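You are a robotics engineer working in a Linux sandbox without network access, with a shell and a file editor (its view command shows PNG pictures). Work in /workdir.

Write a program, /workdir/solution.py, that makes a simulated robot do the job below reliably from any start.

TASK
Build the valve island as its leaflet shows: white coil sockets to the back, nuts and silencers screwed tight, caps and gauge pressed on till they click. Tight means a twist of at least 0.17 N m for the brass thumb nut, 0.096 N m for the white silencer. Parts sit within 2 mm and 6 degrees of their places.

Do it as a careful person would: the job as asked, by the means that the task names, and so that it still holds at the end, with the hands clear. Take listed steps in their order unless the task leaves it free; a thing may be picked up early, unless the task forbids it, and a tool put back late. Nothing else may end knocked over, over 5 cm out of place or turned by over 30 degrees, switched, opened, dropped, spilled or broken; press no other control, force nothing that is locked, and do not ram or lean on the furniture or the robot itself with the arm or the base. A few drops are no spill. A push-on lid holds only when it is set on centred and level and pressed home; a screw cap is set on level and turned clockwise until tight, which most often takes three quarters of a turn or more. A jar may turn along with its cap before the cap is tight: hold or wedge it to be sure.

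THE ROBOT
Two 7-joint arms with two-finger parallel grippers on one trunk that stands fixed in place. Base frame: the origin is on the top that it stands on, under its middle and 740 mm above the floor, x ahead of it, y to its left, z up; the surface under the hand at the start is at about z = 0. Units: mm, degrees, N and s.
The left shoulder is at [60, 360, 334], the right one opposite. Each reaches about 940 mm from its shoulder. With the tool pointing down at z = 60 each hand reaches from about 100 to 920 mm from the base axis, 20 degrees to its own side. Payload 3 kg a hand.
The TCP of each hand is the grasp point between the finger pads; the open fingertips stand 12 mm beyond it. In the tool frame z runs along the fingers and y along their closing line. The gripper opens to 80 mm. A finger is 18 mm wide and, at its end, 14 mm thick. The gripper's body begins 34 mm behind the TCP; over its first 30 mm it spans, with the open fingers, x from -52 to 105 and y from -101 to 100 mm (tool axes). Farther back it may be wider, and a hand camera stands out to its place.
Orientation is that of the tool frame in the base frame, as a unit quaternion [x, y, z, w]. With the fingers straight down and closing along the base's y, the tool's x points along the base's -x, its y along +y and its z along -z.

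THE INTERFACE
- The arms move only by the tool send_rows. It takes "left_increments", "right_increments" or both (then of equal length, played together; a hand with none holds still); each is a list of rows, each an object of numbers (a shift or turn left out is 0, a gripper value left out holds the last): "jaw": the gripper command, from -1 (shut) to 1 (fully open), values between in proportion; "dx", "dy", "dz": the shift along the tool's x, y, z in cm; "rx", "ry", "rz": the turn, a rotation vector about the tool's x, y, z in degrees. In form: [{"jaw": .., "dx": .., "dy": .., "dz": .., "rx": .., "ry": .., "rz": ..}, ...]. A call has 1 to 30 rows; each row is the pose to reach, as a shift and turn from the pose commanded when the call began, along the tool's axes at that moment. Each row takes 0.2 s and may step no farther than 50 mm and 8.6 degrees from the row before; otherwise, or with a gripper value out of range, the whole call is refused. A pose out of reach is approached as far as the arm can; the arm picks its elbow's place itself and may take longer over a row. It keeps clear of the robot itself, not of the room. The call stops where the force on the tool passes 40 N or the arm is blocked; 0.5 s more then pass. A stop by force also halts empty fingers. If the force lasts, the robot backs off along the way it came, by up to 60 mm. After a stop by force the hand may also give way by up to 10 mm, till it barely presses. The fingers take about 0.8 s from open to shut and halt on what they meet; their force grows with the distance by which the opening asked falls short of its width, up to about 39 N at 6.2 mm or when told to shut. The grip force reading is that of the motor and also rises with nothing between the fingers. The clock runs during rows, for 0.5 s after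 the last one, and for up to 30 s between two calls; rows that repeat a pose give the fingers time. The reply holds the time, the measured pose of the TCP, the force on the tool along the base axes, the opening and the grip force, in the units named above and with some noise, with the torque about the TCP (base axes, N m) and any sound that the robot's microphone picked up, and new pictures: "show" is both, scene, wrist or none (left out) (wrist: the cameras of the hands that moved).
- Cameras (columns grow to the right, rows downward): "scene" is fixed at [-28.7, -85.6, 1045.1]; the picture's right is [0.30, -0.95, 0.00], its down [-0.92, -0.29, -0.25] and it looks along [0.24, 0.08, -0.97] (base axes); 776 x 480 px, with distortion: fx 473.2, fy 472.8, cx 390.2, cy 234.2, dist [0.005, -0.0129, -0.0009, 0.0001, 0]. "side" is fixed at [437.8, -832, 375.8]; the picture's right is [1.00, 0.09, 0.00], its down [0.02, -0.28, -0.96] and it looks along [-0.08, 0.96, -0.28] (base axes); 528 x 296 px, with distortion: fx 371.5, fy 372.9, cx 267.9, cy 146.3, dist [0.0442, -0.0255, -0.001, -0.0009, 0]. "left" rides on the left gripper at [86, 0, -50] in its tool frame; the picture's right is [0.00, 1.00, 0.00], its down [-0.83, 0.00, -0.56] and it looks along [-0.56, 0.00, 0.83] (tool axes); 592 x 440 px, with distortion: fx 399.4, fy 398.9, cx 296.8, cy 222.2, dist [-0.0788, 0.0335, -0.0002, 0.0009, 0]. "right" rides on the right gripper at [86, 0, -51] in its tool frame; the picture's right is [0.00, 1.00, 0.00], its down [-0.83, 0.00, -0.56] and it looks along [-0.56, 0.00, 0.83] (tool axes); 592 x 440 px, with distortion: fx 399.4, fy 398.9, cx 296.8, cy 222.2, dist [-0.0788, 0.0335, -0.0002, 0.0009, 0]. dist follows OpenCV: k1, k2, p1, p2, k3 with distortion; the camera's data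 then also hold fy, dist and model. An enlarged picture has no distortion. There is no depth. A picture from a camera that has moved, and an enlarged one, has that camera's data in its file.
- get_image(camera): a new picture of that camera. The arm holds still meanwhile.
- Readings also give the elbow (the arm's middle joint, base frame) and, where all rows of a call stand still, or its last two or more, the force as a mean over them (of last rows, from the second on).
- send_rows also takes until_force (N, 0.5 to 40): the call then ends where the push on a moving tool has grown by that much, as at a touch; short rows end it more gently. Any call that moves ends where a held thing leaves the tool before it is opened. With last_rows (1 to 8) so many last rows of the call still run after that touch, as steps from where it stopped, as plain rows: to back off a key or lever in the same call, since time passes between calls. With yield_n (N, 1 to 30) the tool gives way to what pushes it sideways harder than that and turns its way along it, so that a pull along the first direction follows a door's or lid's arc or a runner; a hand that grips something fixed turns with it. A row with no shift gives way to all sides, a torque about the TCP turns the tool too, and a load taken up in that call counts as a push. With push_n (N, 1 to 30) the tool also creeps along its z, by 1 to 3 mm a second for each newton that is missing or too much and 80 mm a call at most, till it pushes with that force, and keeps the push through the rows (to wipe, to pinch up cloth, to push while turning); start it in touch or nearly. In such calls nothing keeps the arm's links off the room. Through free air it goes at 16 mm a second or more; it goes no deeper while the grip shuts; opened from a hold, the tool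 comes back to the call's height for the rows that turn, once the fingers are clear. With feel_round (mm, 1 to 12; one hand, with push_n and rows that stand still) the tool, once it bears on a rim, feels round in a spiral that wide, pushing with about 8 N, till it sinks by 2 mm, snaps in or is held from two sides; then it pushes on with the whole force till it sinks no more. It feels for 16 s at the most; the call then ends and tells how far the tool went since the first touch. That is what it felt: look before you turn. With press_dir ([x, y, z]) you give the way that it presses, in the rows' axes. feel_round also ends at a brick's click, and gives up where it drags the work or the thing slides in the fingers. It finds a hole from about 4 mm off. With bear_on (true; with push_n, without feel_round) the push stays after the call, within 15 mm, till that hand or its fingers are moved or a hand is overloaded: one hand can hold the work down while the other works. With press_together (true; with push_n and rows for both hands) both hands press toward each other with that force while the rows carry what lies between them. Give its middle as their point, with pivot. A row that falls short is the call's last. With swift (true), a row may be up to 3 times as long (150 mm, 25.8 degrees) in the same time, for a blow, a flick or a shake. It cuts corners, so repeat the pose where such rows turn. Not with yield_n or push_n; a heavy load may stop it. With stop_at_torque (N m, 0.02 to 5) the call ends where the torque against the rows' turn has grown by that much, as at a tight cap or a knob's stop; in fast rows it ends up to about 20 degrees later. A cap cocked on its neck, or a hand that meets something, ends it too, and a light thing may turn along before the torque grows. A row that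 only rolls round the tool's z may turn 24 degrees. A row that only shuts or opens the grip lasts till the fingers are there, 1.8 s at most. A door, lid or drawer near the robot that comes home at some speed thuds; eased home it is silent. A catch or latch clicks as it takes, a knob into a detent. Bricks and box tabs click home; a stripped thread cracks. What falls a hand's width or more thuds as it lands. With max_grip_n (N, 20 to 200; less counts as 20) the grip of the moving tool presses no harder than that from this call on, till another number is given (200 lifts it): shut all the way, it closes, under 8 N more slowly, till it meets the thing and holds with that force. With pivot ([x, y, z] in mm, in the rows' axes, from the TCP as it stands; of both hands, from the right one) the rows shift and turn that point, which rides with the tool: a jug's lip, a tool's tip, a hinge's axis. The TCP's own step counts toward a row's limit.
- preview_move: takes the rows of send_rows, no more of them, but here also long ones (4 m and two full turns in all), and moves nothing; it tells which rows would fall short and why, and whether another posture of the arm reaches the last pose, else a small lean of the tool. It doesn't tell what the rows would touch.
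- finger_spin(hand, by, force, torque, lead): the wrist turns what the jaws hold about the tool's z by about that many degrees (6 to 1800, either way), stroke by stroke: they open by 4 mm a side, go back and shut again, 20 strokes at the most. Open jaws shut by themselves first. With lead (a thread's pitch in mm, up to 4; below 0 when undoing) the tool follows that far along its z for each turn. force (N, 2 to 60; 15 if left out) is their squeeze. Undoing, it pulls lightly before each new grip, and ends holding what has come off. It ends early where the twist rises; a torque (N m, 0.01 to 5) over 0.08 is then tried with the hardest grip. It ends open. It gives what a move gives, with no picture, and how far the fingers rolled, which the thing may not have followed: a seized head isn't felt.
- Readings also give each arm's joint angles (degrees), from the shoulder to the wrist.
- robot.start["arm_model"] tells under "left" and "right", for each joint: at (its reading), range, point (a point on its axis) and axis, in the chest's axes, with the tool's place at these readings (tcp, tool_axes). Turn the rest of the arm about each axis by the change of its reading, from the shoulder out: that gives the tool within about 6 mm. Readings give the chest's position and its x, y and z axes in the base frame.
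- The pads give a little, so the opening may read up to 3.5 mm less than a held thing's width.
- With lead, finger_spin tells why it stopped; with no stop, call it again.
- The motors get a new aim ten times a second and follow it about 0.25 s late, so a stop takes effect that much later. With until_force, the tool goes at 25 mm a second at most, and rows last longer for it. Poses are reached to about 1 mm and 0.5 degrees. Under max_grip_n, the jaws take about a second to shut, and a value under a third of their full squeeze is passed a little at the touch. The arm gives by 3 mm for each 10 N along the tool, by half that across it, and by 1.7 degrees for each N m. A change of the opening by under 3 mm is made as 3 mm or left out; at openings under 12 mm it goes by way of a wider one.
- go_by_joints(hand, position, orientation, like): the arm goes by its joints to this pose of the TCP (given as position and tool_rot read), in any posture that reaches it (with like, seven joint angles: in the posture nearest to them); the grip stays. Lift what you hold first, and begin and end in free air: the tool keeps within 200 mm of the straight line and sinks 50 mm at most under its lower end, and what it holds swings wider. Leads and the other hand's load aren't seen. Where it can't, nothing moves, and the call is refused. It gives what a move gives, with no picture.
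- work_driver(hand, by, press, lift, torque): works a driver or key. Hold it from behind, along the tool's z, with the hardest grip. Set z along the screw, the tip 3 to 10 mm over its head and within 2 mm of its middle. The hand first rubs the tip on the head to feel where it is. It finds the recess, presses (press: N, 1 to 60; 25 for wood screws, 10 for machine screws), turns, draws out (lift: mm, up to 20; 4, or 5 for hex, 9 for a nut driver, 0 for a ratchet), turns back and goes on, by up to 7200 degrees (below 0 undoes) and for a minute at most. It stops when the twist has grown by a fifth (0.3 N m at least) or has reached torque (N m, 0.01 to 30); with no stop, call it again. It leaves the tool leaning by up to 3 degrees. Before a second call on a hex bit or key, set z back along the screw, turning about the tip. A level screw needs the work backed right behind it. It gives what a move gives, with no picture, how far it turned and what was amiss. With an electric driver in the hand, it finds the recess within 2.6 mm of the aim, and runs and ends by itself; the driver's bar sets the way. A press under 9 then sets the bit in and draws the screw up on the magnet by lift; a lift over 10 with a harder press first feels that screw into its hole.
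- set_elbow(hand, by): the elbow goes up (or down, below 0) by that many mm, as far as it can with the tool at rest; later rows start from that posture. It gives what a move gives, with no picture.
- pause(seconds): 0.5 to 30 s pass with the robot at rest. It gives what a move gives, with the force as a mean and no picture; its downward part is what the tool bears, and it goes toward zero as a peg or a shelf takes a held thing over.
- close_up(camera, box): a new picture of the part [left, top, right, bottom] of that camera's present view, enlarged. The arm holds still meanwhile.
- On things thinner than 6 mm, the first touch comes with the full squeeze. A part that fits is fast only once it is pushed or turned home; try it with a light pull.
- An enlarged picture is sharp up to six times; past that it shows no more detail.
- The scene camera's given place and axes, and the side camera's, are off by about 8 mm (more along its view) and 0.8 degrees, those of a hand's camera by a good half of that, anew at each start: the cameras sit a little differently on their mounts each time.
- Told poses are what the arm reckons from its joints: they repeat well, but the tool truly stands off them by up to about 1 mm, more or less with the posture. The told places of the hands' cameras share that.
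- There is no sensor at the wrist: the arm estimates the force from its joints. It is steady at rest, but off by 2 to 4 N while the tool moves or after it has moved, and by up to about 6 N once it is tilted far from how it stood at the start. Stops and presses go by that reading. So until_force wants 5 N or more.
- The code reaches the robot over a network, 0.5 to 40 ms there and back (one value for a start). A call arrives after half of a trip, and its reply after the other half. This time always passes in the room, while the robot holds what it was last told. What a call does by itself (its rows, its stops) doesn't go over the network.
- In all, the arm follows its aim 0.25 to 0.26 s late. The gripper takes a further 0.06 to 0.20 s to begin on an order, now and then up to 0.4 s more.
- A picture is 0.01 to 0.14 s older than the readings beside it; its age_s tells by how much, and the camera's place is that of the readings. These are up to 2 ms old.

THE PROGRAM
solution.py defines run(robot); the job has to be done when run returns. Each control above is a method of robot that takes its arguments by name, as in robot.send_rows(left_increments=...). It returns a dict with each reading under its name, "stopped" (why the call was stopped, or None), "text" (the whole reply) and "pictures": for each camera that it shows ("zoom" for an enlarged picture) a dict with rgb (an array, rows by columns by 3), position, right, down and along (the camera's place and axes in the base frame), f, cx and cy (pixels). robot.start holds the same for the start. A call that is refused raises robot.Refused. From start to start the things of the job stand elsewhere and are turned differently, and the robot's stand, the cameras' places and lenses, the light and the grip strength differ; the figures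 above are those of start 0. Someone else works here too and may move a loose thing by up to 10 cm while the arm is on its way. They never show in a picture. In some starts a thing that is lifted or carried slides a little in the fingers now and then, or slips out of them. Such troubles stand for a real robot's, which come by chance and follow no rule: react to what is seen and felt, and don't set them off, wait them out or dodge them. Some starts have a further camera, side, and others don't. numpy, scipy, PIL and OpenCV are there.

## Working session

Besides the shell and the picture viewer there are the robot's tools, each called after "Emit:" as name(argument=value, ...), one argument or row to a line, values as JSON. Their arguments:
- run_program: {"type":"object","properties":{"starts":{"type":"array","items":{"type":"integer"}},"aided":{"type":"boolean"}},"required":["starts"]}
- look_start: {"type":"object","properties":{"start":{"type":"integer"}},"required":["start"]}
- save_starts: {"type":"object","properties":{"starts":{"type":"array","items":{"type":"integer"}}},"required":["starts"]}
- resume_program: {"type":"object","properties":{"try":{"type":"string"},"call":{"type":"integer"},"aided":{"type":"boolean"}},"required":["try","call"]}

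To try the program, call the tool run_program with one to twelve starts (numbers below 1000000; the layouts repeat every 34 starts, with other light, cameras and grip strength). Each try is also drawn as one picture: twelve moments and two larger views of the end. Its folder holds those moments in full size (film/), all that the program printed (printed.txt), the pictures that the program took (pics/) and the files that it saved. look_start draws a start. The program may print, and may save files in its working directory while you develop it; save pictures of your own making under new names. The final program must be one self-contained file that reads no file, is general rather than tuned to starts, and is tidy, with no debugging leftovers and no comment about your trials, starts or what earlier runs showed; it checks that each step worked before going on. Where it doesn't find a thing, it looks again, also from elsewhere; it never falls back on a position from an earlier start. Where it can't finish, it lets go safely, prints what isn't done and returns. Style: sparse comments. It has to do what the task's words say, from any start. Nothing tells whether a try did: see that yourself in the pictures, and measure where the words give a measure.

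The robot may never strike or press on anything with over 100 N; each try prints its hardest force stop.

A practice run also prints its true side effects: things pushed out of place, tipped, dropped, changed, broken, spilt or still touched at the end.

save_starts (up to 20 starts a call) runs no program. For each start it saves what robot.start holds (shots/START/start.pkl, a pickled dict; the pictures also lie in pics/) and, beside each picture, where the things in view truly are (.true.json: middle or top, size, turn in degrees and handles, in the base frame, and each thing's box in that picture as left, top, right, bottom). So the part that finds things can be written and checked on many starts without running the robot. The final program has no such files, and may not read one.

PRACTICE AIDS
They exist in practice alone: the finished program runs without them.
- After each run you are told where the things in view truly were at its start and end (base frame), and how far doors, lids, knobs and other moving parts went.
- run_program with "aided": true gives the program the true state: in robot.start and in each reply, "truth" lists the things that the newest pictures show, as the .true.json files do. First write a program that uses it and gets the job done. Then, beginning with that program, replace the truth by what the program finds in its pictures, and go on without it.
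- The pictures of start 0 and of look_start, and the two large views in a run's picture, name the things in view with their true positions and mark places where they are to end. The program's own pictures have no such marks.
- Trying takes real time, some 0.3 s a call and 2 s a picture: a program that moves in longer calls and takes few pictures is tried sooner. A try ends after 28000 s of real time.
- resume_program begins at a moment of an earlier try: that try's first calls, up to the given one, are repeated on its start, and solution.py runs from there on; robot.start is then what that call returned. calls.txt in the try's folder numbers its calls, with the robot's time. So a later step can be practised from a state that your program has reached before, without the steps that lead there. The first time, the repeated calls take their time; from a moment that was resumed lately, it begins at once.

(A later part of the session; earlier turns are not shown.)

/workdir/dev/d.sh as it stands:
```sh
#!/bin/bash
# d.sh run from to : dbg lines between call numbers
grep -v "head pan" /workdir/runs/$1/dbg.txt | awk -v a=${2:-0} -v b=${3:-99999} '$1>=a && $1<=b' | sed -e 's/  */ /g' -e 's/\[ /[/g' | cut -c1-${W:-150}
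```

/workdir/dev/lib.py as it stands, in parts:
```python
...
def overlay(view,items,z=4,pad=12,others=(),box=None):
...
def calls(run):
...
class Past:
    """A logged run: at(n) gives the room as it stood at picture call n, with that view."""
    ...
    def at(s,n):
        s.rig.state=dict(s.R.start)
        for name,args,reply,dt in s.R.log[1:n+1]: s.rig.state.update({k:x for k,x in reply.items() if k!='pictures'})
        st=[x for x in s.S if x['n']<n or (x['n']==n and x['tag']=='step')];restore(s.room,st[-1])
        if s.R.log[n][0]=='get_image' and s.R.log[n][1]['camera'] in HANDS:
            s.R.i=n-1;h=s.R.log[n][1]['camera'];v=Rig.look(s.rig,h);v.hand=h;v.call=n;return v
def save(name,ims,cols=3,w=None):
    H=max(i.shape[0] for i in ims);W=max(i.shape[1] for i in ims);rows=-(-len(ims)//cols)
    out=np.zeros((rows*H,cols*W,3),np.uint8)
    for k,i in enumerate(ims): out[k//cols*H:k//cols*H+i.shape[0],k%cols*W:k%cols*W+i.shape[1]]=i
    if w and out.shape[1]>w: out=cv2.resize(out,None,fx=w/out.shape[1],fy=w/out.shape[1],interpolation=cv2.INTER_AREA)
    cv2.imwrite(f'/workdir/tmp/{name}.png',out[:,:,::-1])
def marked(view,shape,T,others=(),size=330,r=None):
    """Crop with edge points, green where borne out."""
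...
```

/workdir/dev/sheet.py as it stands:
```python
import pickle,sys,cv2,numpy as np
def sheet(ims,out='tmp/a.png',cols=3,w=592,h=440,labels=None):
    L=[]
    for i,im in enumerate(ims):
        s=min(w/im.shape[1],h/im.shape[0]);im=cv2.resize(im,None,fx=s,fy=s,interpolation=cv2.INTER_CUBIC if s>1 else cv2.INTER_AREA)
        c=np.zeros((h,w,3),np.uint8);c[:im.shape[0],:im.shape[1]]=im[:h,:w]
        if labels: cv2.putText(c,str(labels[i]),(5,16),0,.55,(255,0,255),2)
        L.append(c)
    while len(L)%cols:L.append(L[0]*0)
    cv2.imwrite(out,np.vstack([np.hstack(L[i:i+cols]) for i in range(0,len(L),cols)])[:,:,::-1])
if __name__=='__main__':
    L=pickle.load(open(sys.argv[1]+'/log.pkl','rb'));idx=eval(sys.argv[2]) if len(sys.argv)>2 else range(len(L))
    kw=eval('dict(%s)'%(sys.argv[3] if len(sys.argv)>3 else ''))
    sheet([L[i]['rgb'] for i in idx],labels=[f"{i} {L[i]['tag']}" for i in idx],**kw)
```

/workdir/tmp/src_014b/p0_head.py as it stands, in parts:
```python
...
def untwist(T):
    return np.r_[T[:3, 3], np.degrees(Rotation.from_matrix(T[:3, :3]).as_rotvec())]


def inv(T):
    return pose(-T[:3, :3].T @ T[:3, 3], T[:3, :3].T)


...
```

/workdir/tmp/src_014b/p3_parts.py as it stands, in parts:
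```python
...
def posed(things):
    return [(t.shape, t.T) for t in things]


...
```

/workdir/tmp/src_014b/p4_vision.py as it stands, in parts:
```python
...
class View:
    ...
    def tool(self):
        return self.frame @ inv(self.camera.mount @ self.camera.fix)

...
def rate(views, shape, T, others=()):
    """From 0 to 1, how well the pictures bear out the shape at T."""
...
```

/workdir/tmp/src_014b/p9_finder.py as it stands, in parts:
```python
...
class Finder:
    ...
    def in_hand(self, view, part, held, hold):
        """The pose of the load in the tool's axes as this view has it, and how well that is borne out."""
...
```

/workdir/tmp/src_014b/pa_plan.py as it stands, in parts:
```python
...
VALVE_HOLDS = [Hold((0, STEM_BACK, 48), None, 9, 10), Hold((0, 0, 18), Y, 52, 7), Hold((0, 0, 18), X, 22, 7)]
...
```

View /workdir/tmp/a.png

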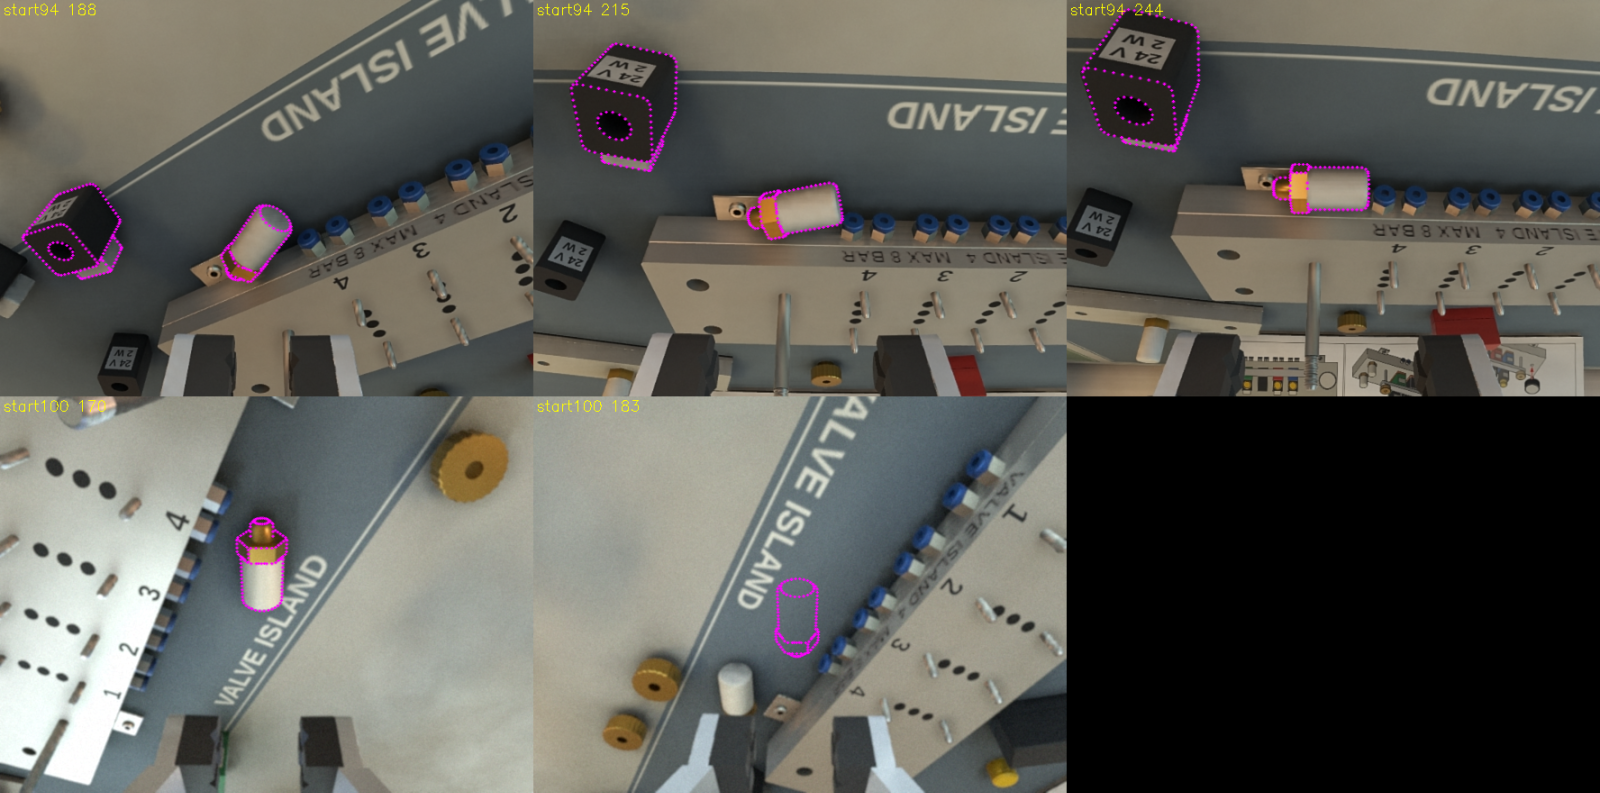

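```bash
cd /workdir/dev; for s in 97 100 72; do echo == $s; W=165 ./d.sh 014_start$s | grep -v "denied\|refused" | grep -B6 -A7 "TROUBLE no way to set" | grep -v "^--" | head -32; done
```

```text
== 97
311 peck None
317 in_hand [-0.01 0.11 -0.03 0.16 -0.15 0.1 ] 0.79 op [8.4, 46.6]
317 drift [-0.41 0.16 -0.16 -0.02]
319 stop 2.64
321 stop 13.04
321 peck None
322 TROUBLE no way to set the blue valve down
327 stop 3.22
330 plan left at [420. 440. 34.] tilt 0 slant 10 10 w 9 23 lift 0.0 0.0 cost 16.37 to manifold blue valve
336 confirm [-0.84 0.15 -1.2 ] 0.72
347 in_hand [0.06 -0.13 -0.04 -0.26 0.23 1.96] 0.54 op [8.6, 46.6]
347 drift [-0.54 0.76 -0.05 -0.04]
350 peck 0.0
353 drift [-0.49 1.29 -0.05 -0.01]
395 peck None
401 in_hand [-0.25 0.01 -0.21 -0.12 0.73 0.03] 0.82 op [8.4, 46.6]
401 drift [-0.47 0.26 -0.46 -0.09]
403 stop 3.19
405 stop 13.69
405 peck None
406 TROUBLE no way to set the red valve down
411 stop 5.09
414 plan left at [420. 440. 34.] tilt 0 slant 0 0 w 9 23 lift 0.0 0.0 cost 20.54 to manifold red valve
420 confirm [-0.31 -0.31 0.08] 0.85
432 in_hand [-0.35 0.1 -0.25 -0.06 0.56 -0.11] 0.61 op [8.6, 46.6]
432 drift [-0.1 0.34 0.37 -0.04]
434 peck -0.19
437 drift [-0.12 0.22 -0.5 0.01]
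== 100
188 found [214. 25. 9.] 90 0.78
188 STEP seal t 177.7
193 plan right at [334. 378. 16.] tilt 0 slant 10 10 w 52 66 lift 0.0 5.0 cost 11.91 to manifold seal
199 confirm [-0.01 0.79 -0.78] 0.82
208 in_hand [-2.100e-01 -1.000e-02 3.740e+00 -7.100e-01 2.481e+01 4.760e+00] 0.46 op [80.0, 51.4]
208 drift [-0.48 -0.16 -0.3 -0.11]
209 TROUBLE no way to set the seal down
209 TROUBLE no way to set the seal down
223 plan right at [400. 280. 2.] tilt 0 slant 0 0 w 52 66 lift 3.0 0.0 cost 8.09 to manifold seal
229 confirm [-1.86 -0.5 5.97] 0.89
237 in_hand [0.1 0.19 0.27 -0.03 0.3 0.02] 0.95 op [80.0, 51.0]
237 drift [0.43 0. -0.41 -0.07]
239 peck 0.29
242 drift [0.39 -0.03 -0.13 -0.07]
242 verify [-0.03 -0.54 0. -0.14 0.33 0.21] 0.96
== 72
1202 # finger_spin [-87.63 -15.37 60.57] op 36.2 1.0 2 the twist at the wrist rose to the torque asked for 
1206 drift [-0.53 -0.88 0.29 -0.09]
1206 verify [-0.16 0.05 0. 0.03 -0.19 -0. ] 0.65
1206 STEP coil t 1260.3
1227 plan left at [331. 110. 14.] tilt 0 slant 0 0 w 33 47 lift 0.0 0.0 cost 21.37 to manifold coil
1233 confirm [-0.67 0.24 -1.7 ] 0.8
1236 TROUBLE no way to set the coil down
1240 stop -0.19
1263 plan left at [331. 110. 14.] tilt 0 slant 0 0 w 33 47 lift 0.0 0.0 cost 21.45 to manifold coil
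1269 confirm [0.97 -0.61 1.23] 0.8
1281 > send_rows {'left hand out of reach, approached as far as the arm can': 'row 3 (row 3: joint 5, 6 at its end (1 is at the shoulder); short by 5'}
1283 in_hand [0.22 0.28 -0.11 0. -0.76 0.04] 0.66 op [32.6, 39.0]
1283 drift [0.26 -0.5 0.26 -0.15]
1285 peck -0.0
```

```bash
cd /workdir/dev; W=165 ./d.sh 014_start97 270 322 | grep -v "denied\|refused"; rm -f ../tmp/a.png;  python3 - <<'E'
from lib import *
ims=[]
for run,ns in [('014_start97',[305,317,347,401]),('014_start100',[208,229])]:
    P=Past(run)
    for n in ns:
        n=min(P.pics,key=lambda k:abs(k-n));v=P.at(n);h=v.hand
        it=[(t.shape,t.T) for t in P.room.things if t.name in('manifold','seal') and np.linalg.norm(t.centre-v.tool[:3,3])<150]
        if P.room.loads[h]: it.append((P.room.loads[h][0].shape,v.tool@P.room.loads[h][1]))
        im=overlay(v,it,z=1,box=(0,0,592,440)).copy();cv2.putText(im,run[4:]+' '+str(n),(3,16),0,.55,(255,255,0),1);ims.append(im)
        print(run,n,(inv(P.room.island)@v.tool)[:3,3],v.joints)
save('a',ims,3,1800)
E
```

```text
273 confirm [-0.63 -0.71 -0.14] 0.57
286 in_hand [-0.14 0.02 0.24 -0.06 0.7 0.02] 0.93 op [51.8, 46.6]
286 drift [-0.38 0.13 -0.09 -0.18]
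288 stop 0.19
288 peck -0.31
291 drift [-0.3 -0.11 -0.33 0.05]
291 verify [-1.13 -0.07 1.15 -0.26 2.83 0.04] 0.79
292 STEP blue valve t 414.7
292 plan left at [140. 683. 34.] tilt 0 slant 40 40 w 9 23 lift 0.0 0.0 cost 18.29 to manifold blue valve
299 confirm [-0.52 0.96 0.07] 0.83
307 in_hand [3.55 0.26 -1.67 0.71 -6.22 -0.12] 0.72 op [8.4, 46.6]
307 drift [-0.43 0.36 -0.04 0.01]
309 stop 2.3
311 stop 12.8
311 peck None
317 in_hand [-0.01 0.11 -0.03 0.16 -0.15 0.1 ] 0.79 op [8.4, 46.6]
317 drift [-0.41 0.16 -0.16 -0.02]
319 stop 2.64
321 stop 13.04
321 peck None
322 TROUBLE no way to set the blue valve down
014_start97 307 [-51.73  13.68  73.31] [ -8.2   2.9   0.6 156.2   4.7  60.9   3.8]
014_start97 317 [-51.75  14.6   68.9 ] [ -7.9   8.3   0.2 151.5   4.3  66.7   3.9]
014_start97 347 [-50.62  13.5   74.38] [ -52.3    2.    30.1  160.2 -148.8  -13.9  -82.6]
014_start97 401 [-17.41  14.59  70.58] [ -1.1   6.6   7.5 153.   -6.8  65.1  -3.7]
014_start100 208 [-49.31   0.15  33.51] [ 45.1  32.4  19.  124.  -16.2  17.2 -14.9]
014_start100 229 [-149.96  107.99   59.5 ] [ 67.   48.7  -6.5  82.1   6.3  49.2 -71.7]
```

View /workdir/tmp/a.png

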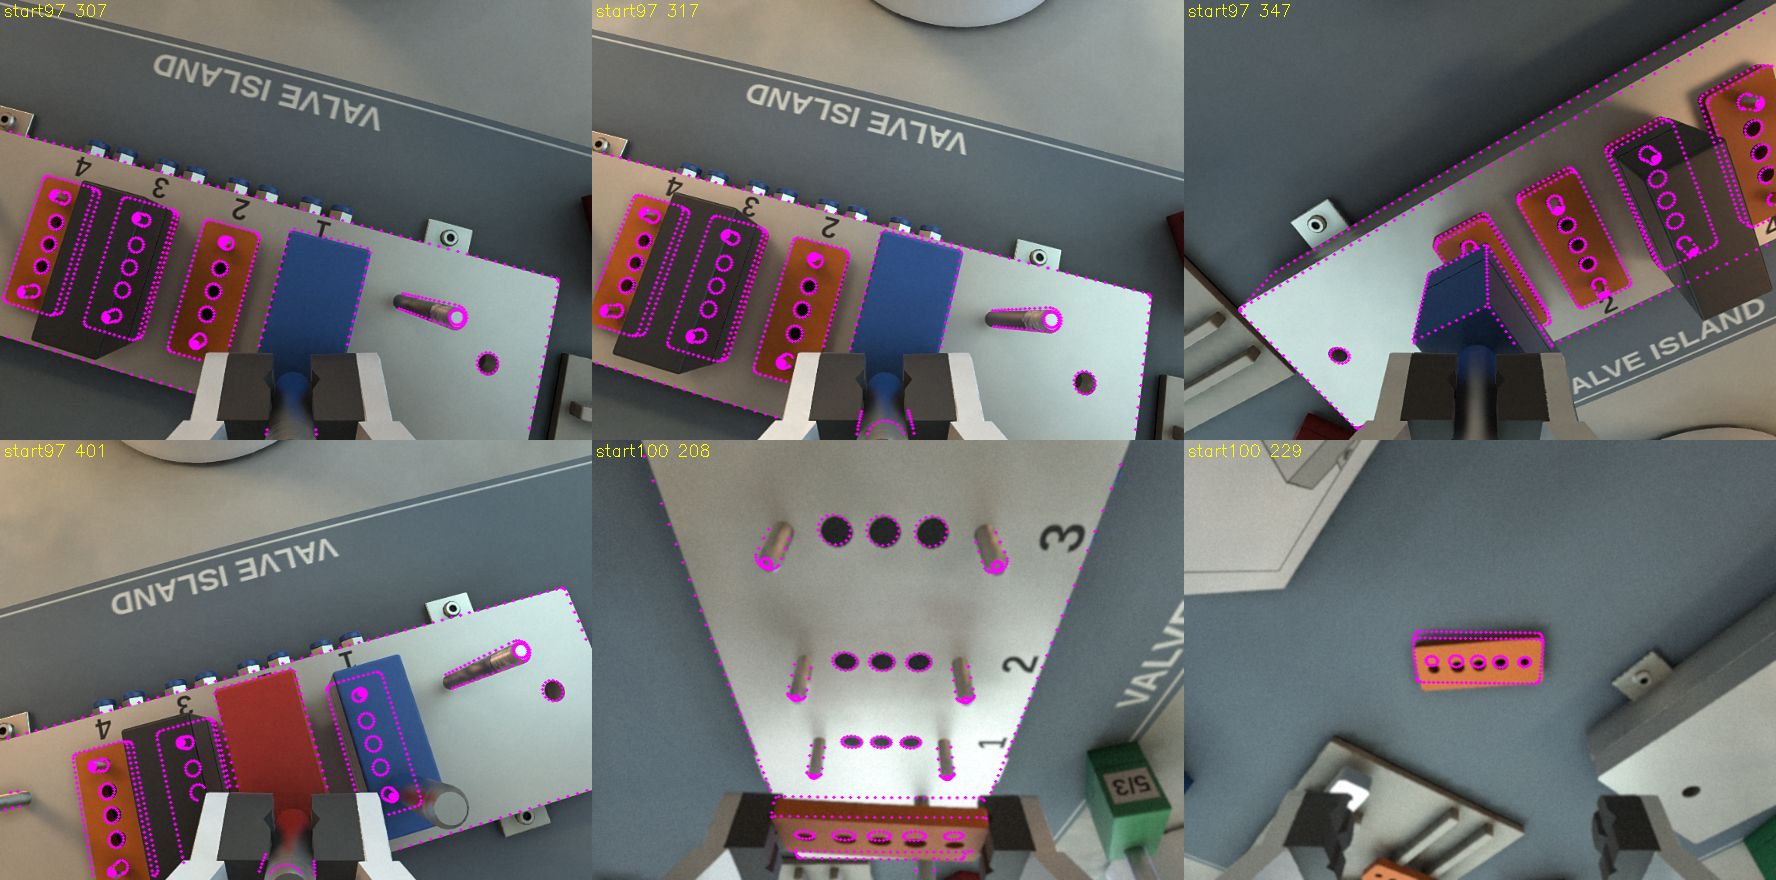

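```bash
cd /workdir/dev; cat > t135.py <<'E'
from lib import *
run,a,b=sys.argv[1],int(sys.argv[2]),int(sys.argv[3]);C=calls(run);np.set_printoptions(precision=1)
for n in range(a,b+1):
    name,k,r,dt=C[n]
    if name=='preview_move': print(n,'prev',r['text'].partition('would fall short')[2][:90]);continue
    if 'refused' in r: print(n,name,'REFUSED',r['refused'][:80]);continue
    h=k.get('hand') or next((x[:-11] for x in k if x.endswith('_increments')),None)
    if not h: print(n,name);continue
    print(n,name[:4],h[0],len(k.get(h+'_increments',[])),k.get('until_force',''),np.array(r[h+'_position']),'op',r[h+'_opening'],'F',np.array(r[h+'_wrist_force']),'M',np.array(r[h+'_wrist_torque']),np.round(r[h+'_joint angles']).astype(int),(r['stopped'] or '')[:int(sys.argv[4]) if len(sys.argv)>4 else 45])
E
python3 t135.py 014_start97 304 321
```

```text
304 prev 
305 send l 4  [306.5 381.  131.5] op 8.4 F [ 1.   1.4 -1.9] M [-0.2  0.2  0.1] [ -8  -3   1 156   5  66   4] 
306 send l 7 9.0 [306.3 381.6 101.2] op 8.4 F [ 0.5  0.5 -0.8] M [-0.1  0.1  0.1] [ -8   3   1 156   5  61   4] 
307 get_image
308 send l 6 9.0 [308.4 381.6  90.7] op 8.4 F [0.6 2.4 0.1] M [-0.2  0.1  0.2] [ -8   9   0 152   5  65   3] stopped in row 6 (left hand): the force on th
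309 send l 1 9.0 [308.3 381.6  90.7] op 8.4 F [0.9 2.1 1.1] M [-0.2  0.   0. ] [ -8   9   0 152   5  64   3] stopped in row 1 (left hand): the force on th
310 send l 9 9.0 [308.5 381.6  90.7] op 8.4 F [0.6 2.  0.9] M [-0.3  0.1  0.1] [ -8   9   0 152   5  64   3] stopped in row 3 (left hand): the force on th
311 send l 9 9.0 [308.6 381.6  90.7] op 8.4 F [ 1.   2.7 -0.5] M [-0.3  0.3  0.2] [ -8   9   0 152   5  65   3] stopped in row 4 (left hand): the force on th
312 send l 8  [307.9 381.5 203.4] op 8.4 F [-0.5  1.1 -2.3] M [-0.2  0.3  0.2] [ -8 -10   0 151   4  84   4] 
313 go_b l 0  [308.2 381.4 203.4] op 8.4 F [-1.   1.3 -1.9] M [-0.2  0.2  0.1] [ -8  -9   0 150   4  85   5] 
314 prev 
315 send l 4  [307.  381.3 128. ] op 8.4 F [ 1.   0.5 -0.9] M [-0.1  0.2 -0. ] [ -8   3   0 152   4  72   4] 
316 send l 7 9.0 [307.4 381.7  97. ] op 8.4 F [ 0.3  1.5 -1.7] M [-0.1  0.2  0.2] [ -8   8   0 152   4  67   4] 
317 get_image
318 send l 4 9.0 [308.1 381.4  90.9] op 8.4 F [1.3 1.3 1. ] M [-0.3  0.1  0.1] [ -8   9   0 151   4  66   3] stopped in row 4 (left hand): the force on th
319 send l 2 9.0 [308.4 381.2  90.9] op 8.4 F [0.7 1.  0.2] M [-0.3  0.2  0. ] [ -8  10   0 151   4  66   4] stopped in row 2 (left hand): the force on th
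320 send l 9 9.0 [308.5 381.3  90.9] op 8.4 F [0.6 0.6 0. ] M [-0.2  0.1 -0. ] [ -8  10   0 151   4  66   4] stopped in row 3 (left hand): the force on th
321 send l 9 9.0 [308.3 381.3  90.8] op 8.4 F [ 1.2  0.  -0.3] M [-0.1  0.2  0.1] [ -8   9   0 152   4  65   4] stopped in row 4 (left hand): the force on th
```

```bash
cd /workdir/dev; W=165 ./d.sh 014_start97 356 400 | grep -v "denied\|refused"; rm -f ../tmp/a.png;  cat > t136.py <<'E'
from lib import *
ims=[]
for run,ns in [('014_start97',[307,391])]:
    P=Past(run)
    for n in ns:
        n=min(P.pics,key=lambda k:abs(k-n));v=P.at(n);h=v.hand
        part,held=P.room.loads[h];hold=VALVE_HOLDS[0]
        new,sc=P.F.in_hand(v,part,held,hold)
        for H in(held,new):
            T=v.tool@H;print(n,rate([v],part.shape,T,posed(P.room.things)),untwist(inv(P.room.island)@T))
            ims.append(marked(v,part.shape,T,posed(P.room.things),450,150))
save('a',ims,4,1800)
E
python3 t136.py
```

```text
377 plan left at [224. 522. 34.] tilt 0 slant 40 40 w 9 23 lift 0.0 0.0 cost 21.54 to manifold red valve
383 confirm [-0.55 0.68 -0.41] 0.87
391 in_hand [3.21 -0.11 -2.49 -0.81 -4.58 -1.2 ] 0.75 op [8.4, 46.6]
391 drift [-0.07 0.26 -0.24 -0.07]
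393 stop 3.23
395 stop 13.63
395 peck None
307 0.5449879958952231 [-51.63  -0.28  23.98  -0.11   0.18   0.12]
307 0.7946589606002171 [-52.31   3.27  26.44   6.03   1.33   0.6 ]
391 0.4592877706829008 [-16.62  -0.63  24.09   0.04  -0.11   0.46]
391 0.8281927004393939 [-16.81   2.56  27.15   4.83   0.05   0.85]
```

```bash
cd /workdir; wc -l src/*.py; ls runs | tail -20
```

```text
    92 src/p0_head.py
   128 src/p1_kin.py
   124 src/p2_shapes.py
   112 src/p3_parts.py
   330 src/p4_vision.py
   240 src/p5_find.py
   123 src/p6_rig.py
   251 src/p7_room.py
   206 src/p8_survey.py
   328 src/p9_finder.py
   441 src/pa_plan.py
   289 src/pb_work.py
   151 src/pc_job.py
  2815 total
012_start48
012_start55
012_start56
012_start57
012_start58
013_start39
013_start44
013_start57
014_start100
014_start101
014_start72
014_start78
014_start83
014_start86
014_start93
014_start94
014_start96
014_start97
014_start98
014_start99
```

```bash
cd /workdir; cat src/p0_head.py src/p2_shapes.py src/p3_parts.py
```

```text
"""Builds the valve island: seals, valves, bar, nuts, coils, caps, silencers, gauge."""
import copy
import itertools
import re
from collections import namedtuple
from contextlib import contextmanager

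import cv2
import numpy as np
from scipy.optimize import least_squares
from scipy.spatial import ConvexHull, cKDTree
from scipy.spatial.transform import Rotation

cv2.setNumThreads(1)
HANDS = ("left", "right")
UP = np.array([0.0, 0.0, 1.0])


class Trouble(Exception):
    """A step did not work; the caller may try another way."""


# ---------------------------------------------------------------- poses

def pose(xyz=(0, 0, 0), rot=None):
    T = np.eye(4)
    T[:3, 3] = xyz
    if rot is not None:
        T[:3, :3] = rot
    return T


def shift(x=0.0, y=0.0, z=0.0):
    return pose((x, y, z))


def turn(axis, degrees):
    return pose(rot=Rotation.from_euler(axis, degrees, degrees=True).as_matrix())


def twist(v):
    """Pose from a shift (mm) and a rotation vector (degrees)."""
    return pose(v[:3], Rotation.from_rotvec(np.radians(v[3:6])).as_matrix())


def untwist(T):
    return np.r_[T[:3, 3], np.degrees(Rotation.from_matrix(T[:3, :3]).as_rotvec())]


def inv(T):
    return pose(-T[:3, :3].T @ T[:3, 3], T[:3, :3].T)


def apply(T, points):
    return np.asarray(points, float) @ T[:3, :3].T + T[:3, 3]


def unit(v):
    return v / np.sqrt((v * v).sum(-1, keepdims=True) + 1e-18)


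def wrap(degrees, period=360.0):
    return (degrees + period / 2) % period - period / 2


def yaw_of(T):
    return np.degrees(np.arctan2(T[1, 0], T[0, 0]))


def tilt_of(T):
    return np.degrees(np.arccos(np.clip(T[2, 2], -1, 1)))


def line_yaw(line):
    """The yaw of a tool that closes along this level line."""
    return np.degrees(np.arctan2(-line[0], line[1]))


def alike(A, B, mm, degrees):
    change = untwist(inv(A) @ B)
    return np.linalg.norm(change[:3]) < mm and np.linalg.norm(change[3:]) < degrees


def heading_of(T):
    return np.degrees(np.arctan2(T[1, 2], T[0, 2]))


def other(hand):
    return "left" if hand == "right" else "right"


DOWN = turn("y", 180)


# ---------------------------------------------------------------- shapes

def ring(diameter, count=24, start=0.0):
    a = np.radians(start + 360.0 * np.arange(count) / count)
    return diameter / 2 * np.c_[np.cos(a), np.sin(a)]


def oblong(width, depth, corner=0.0):
    signs = np.array([[1, 1], [-1, 1], [-1, -1], [1, -1]])
    half = np.array([width, depth]) / 2 - corner
    if not corner:
        return signs * half
    return np.vstack([s * (half + ring(2 * corner, 12)[:4]) for s in signs])


class Solid:
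    """A convex piece: outlines stacked at their heights."""

    def __init__(self, layers, colour=None, at=(0, 0)):
        self.corners = np.vstack([np.c_[outline + at, np.full(len(outline), z)] for outline, z in layers])
        self.colour = colour
        self.hull = ConvexHull(self.corners)
        self.planes = np.unique(self.hull.equations.round(5), axis=0)

    def edges(self, spacing):
        """Rows of point, step to the next point, and the normals of the two faces that meet there."""
        rows, normals = [], self.hull.equations[:, :3]
        for i, neighbours in enumerate(self.hull.neighbors):
            for k, j in enumerate(neighbours):
                if j > i and normals[i] @ normals[j] < 0.9995:
                    a, b = self.corners[np.delete(self.hull.simplices[i], k)]
                    n = max(1, round(np.linalg.norm(b - a) / spacing))
                    rows += [[a + (b - a) * (m + 0.5) / n, (b - a) / n, normals[i], normals[j]] for m in range(n)]
        return rows

    def skin(self, spacing):
        """Rows of point and normal, spread evenly over the faces."""
        a, b, c = self.corners[self.hull.simplices].transpose(1, 0, 2)
        area = np.cumsum(np.linalg.norm(np.cross(b - a, c - a), axis=1) / 2)
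        n = np.arange(int(area[-1] / spacing ** 2) + 8) + 0.5
        face = np.searchsorted(area, n / len(n) * area[-1])
        r, s = np.sqrt(n * 0.7548777 % 1)[:, None], (n * 0.5698403 % 1)[:, None]
        return np.stack([a[face] * (1 - r) + b[face] * r * (1 - s) + c[face] * r * s,
                         self.hull.equations[face, :3]], 1)


def prism(outline, low, high, colour=None, at=(0, 0)):
    return Solid([(outline, low), (outline, high)], colour, at)


def rod(diameter, low, high, colour=None, at=(0, 0), foot=0.0, tip=0.0):
    """A cylinder, with its ends bevelled by foot and tip."""
    layers = [(ring(diameter - 2 * foot), low), (ring(diameter), low + foot),
              (ring(diameter), high - tip), (ring(diameter - 2 * tip), high)]
    return Solid(layers, colour, at)


def hole(diameter, z, at=(0, 0), facing=1):
    """Edge rows of a dark round mark on a level face."""
    rim = np.c_[ring(diameter, 16), np.zeros(16)]
    return [[p + (*at, z), np.cross(UP, p) * np.pi / 8, facing * UP, facing * UP] for p in rim]


class Shape:
    """A thing made of solids and marks, with points along its edges and on its faces; faint is a tone
    whose edges hardly show, and rounding is the radius of its edges."""

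    def __init__(self, solids, holes=(), spacing=2.0, faint="", rounding=0.0):
        self.solids, self.planes, self.rounding = solids, np.vstack([s.planes for s in solids]), rounding
        self.holes = [np.array(rows) for rows in holes]
        self.firsts = np.cumsum([0] + [len(s.planes) for s in solids[:-1]])
        groups = [(s.edges(spacing), s.colour) for s in solids] + [(h, "hole") for h in holes]
        edges = np.array([row for rows, _ in groups for row in rows])
        tones = np.array([TONES.index(colour) for rows, colour in groups for _ in rows])
        keep = self.depth(edges[:, 0] + 0.3 * unit(edges[:, 2] + edges[:, 3])) > 0
        self.edges, self.edge_tones = edges[keep], tones[keep]
        self.edge_weights = np.array([0.25 if tone == faint else 1.0 for tone in TONES])[self.edge_tones]
        bend = (self.edges[:, 2] * self.edges[:, 3]).sum(1)
        self.inward = -self.edges[:, 2:].sum(1) / (1 + bend[:, None])
        end = abs(self.edges[:, 2:, 2]).max(1) > 0.99
        self.bevelled = end & (bend >= 0.5) & (bend < 0.8)
        self.sharp = (bend < 0.5) | self.bevelled | (self.edge_tones == TONES.index("hole"))
        skins = [s.skin(1.5 * spacing) for s in solids]
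        skin = np.vstack(skins)
        tones = np.concatenate([np.full(len(k), TONES.index(s.colour)) for k, s in zip(skins, solids)])
        keep = self.depth(skin[:, 0] + 0.3 * skin[:, 1]) > 0
        for rim in (rows[:, 0] for rows in self.holes):
            keep &= np.linalg.norm(skin[:, 0] - rim.mean(0), axis=1) > np.linalg.norm(rim[0] - rim.mean(0)) + 0.5
        self.skin, self.skin_tones = skin[keep], tones[keep]
        self.corners = np.vstack([s.corners for s in solids])
        self.middle = (self.corners.min(0) + self.corners.max(0)) / 2
        self.radius = np.linalg.norm(self.corners - self.middle, axis=1).max()
        points = np.vstack([self.corners, self.edges[:, 0], self.skin[:, 0]])
        self.cloud = points[np.unique(np.floor(points / 3), axis=0, return_index=True)[1]]
        cell = max(self.radius / 4, 14)
        centres = (np.unique(np.floor(points / cell), axis=0) + 0.5) * cell
        self.cover = np.c_[centres, np.full(len(centres), 0.87 * cell)]

    def depth(self, points):
        """About the distance of each point from the shape; below zero inside."""
        return np.maximum.reduceat(points @ self.planes[:, :3].T + self.planes[:, 3], self.firsts, axis=-1).min(-1)

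    def hides(self, points, eye):
        """Whether the shape lies between each point and the eye."""
        here = points @ self.planes[:, :3].T + self.planes[:, 3] + 0.15
        there = self.planes[:, :3] @ eye + self.planes[:, 3]
        t = here / (here - there + 1e-12)
        enter = np.maximum.reduceat(np.where(here > there, t, 0), self.firsts, axis=1)
        leave = np.minimum.reduceat(np.where(here < there, t, 1), self.firsts, axis=1)
        return (np.maximum(enter, 0) < np.minimum(leave, 1)).any(1)


class Balls:
    """Part of the robot, as far as it blocks the view."""

    def __init__(self, centres, radii):
        self.centres, self.radii, self.cover = centres, radii, np.c_[centres, radii]

    def hides(self, points, eye):
        way, off = unit(points - eye), self.centres - eye
        along = way @ off.T
        return ((along > 0) & ((off * off).sum(1) - along ** 2 < self.radii ** 2)).any(1)


# ---------------------------------------------------------------- the kit

TONES = [None, "hole", "black", "white", "orange", "red", "green", "blue", "brass", "yellow"]

# The island's frame has x to the right, y to the back and its origin on the manifold's top.
STATIONS = (-51.0, -17.0, 17.0, 51.0)
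STUDS = ((-88.0, -15.0), (88.0, -15.0))
EXHAUSTS = ((128.0, -23.0), (128.0, 23.0))
GAUGE_PORT = (-128.0, 0.0)
PORTS = [(u, v) for u in STATIONS for v in (-9.0, 0.0, 9.0)]
DECK, RAILS, RACK_GAP, STEM_BACK = 28.0, 14.0, 71.0, 13.0
HOLDER_HOLES = (0.0, -60.3, 60.3)
IN_HOLDER = {"silencer": shift(), "gauge": shift(z=-10)}


def through(diameter, height, at=(0, 0)):
    return [hole(diameter, height, at), hole(diameter, 0, at, -1)]


def valve(colour):
    return Shape([prism(oblong(21.5, 52), 0, 32.3, colour), rod(9, 32.3, 69, at=(0, STEM_BACK), tip=1.5)],
                 rounding=1.0)


SHAPES = {
    "manifold": Shape([prism(oblong(300, 80, 1.5), -DECK, 0)]
                      + [rod(4, 0, 12, at=(u, v), tip=1.2) for u in STATIONS for v in (-19, 19)]
                      + [rod(6, 0, 55.5, at=p, tip=1) for p in STUDS],
                      [hole(6, 0, p) for p in PORTS] + [hole(10.4, 0, p) for p in EXHAUSTS]
                      + [hole(8.4, 0, GAUGE_PORT)], 4.0),
    "holder": Shape([prism(oblong(171, 40, 1.5), 0, 15)], [hole(9.6, 15, (x, 0)) for x in HOLDER_HOLES], 4.0),
    "fittings": Shape([prism(oblong(120, 12), -22, -6, at=(0, -46))]
                      + [prism(oblong(20, 116), -DECK, -21, at=(u, 0)) for u in (-110, 110)], (), 3.0),
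    "rack": Shape([prism(oblong(208, 126), 0, 5, at=(0, 27)), prism(oblong(186, 30), 5, 13)], (), 4.0),
    "leaflet": Shape([Solid([(oblong(420, 195) + (0, 97.5), 0), (oblong(420, 4) + (0, 150.5), 257)])], (), 8.0),
    "finger": Shape([prism(oblong(18, 16), -8, 11, at=(0, 7)),
                     Solid([(oblong(18, 16) + (0, 7), -8), (oblong(22, 29) + (0, 14), -34)])]),
    "seal": Shape([prism(oblong(22, 52, 2), 0, 5, "orange")],
                  [h for v in (-19, -9, 0, 9, 19) for h in through(4.8 if abs(v) > 9 else 5.7, 5, (0, v))]),
    "blue valve": valve("blue"),
    "red valve": valve("red"),
    "green valve": valve("green"),
    "block": Shape([prism(oblong(22, 52), 0, 32, "black")], [hole(4.8, 0, (0, v), -1) for v in (-19, 19)],
                   rounding=2.0),
    "bar": Shape([prism(oblong(198, 16, 2), 0, 8)], through(7, 8, (-88, 0)) + through(7, 8, (88, 0)), 3.0),
    "nut": Shape([rod(14, 0, 5, "brass"), rod(24.5, 5, 15, "brass")], through(6.2, 15)),
    "coil": Shape([prism(oblong(21.5, 23.5, 2.5), 0, 28.3, "black"),
                   prism(oblong(16.5, 9, 1.2), 7.8, 22.7, "white", (0, 16.25))], through(9.6, 28.3), rounding=0.3),
    "cap": Shape([rod(18, 0, 14, "yellow", tip=1.5)], [hole(9, 0, facing=-1)], rounding=1.5),
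    "silencer": Shape([rod(9.3, -7.7, 0, "brass", foot=1.5), prism(ring(21, 6), 0, 7, "brass"),
                       rod(18.2, 7, 32, "white", tip=1.5)]),
    "gauge": Shape([rod(8, 0, 10.5, "brass", foot=1), rod(13.8, 10.5, 17, "brass"),
                    rod(40, 17, 36, "black", foot=1, tip=1), rod(35.5, 36, 36.4, "white")], faint="black"),
}

COIL_BODY, SOCKET = Shape(SHAPES["coil"].solids[:1], SHAPES["coil"].holes), Shape(SHAPES["coil"].solids[1:])

FLIP = turn("y", 180)
SIDES = [turn("y", 90), turn("y", -90)]
ENDS = [turn("x", 90), turn("x", -90)]
ROUND = 1


class Kind:
    """What the parts of one name have in common: how many there are, the tones and patch sizes that give
    them away, the turn about their axis after which they are the same, and the ways they can have fallen."""

    def __init__(self, count, patches, period, fallen):
        self.count, self.patches, self.period, self.fallen = count, patches, period, fallen


KINDS = {
    "seal": Kind(4, {"orange": 26}, 180, []),
    "bar": Kind(1, {}, 180, []),
    "holder": Kind(1, {}, 180, []),
    "blue valve": Kind(1, {"blue": 30}, 360, SIDES + ENDS),
    "red valve": Kind(1, {"red": 30}, 360, SIDES + ENDS),
    "green valve": Kind(1, {"green": 30}, 360, SIDES + ENDS),
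    "cap": Kind(3, {"yellow": 18}, ROUND, [FLIP, turn("y", 90)]),
    "nut": Kind(2, {"brass": 24}, ROUND, [FLIP, turn("y", 90)]),
    "silencer": Kind(2, {"brass": 10, "white": 18}, ROUND, [turn("y", 90) @ turn("z", 30), FLIP]),
    "gauge": Kind(1, {"white": 34, "black": 30}, ROUND, [FLIP, turn("y", 90), turn("y", 47)]),
    "coil": Kind(3, {"black": 20}, 360, [FLIP] + SIDES + ENDS),
    "block": Kind(1, {"black": 28}, 180, [FLIP, SIDES[0], ENDS[0]]),
}


class Thing:
    def __init__(self, name, T, score=1.0, shape=None):
        self.name, self.T, self.score = name, T, score
        self.shape = shape or SHAPES[name]
        self.fitted = self.steady = self.attached = False
        self.doubts, self.way_up = 0, None

    @property
    def centre(self):
        return apply(self.T, self.shape.middle)

    @property
    def loose(self):
        return self.name in KINDS and not (self.fitted or self.attached)


def posed(things):
    return [(t.shape, t.T) for t in things]


def resting(shape, T, level):
    """T, raised or lowered until the shape just touches that level."""
    return shift(z=level - apply(T, shape.corners)[:, 2].min()) @ T
```

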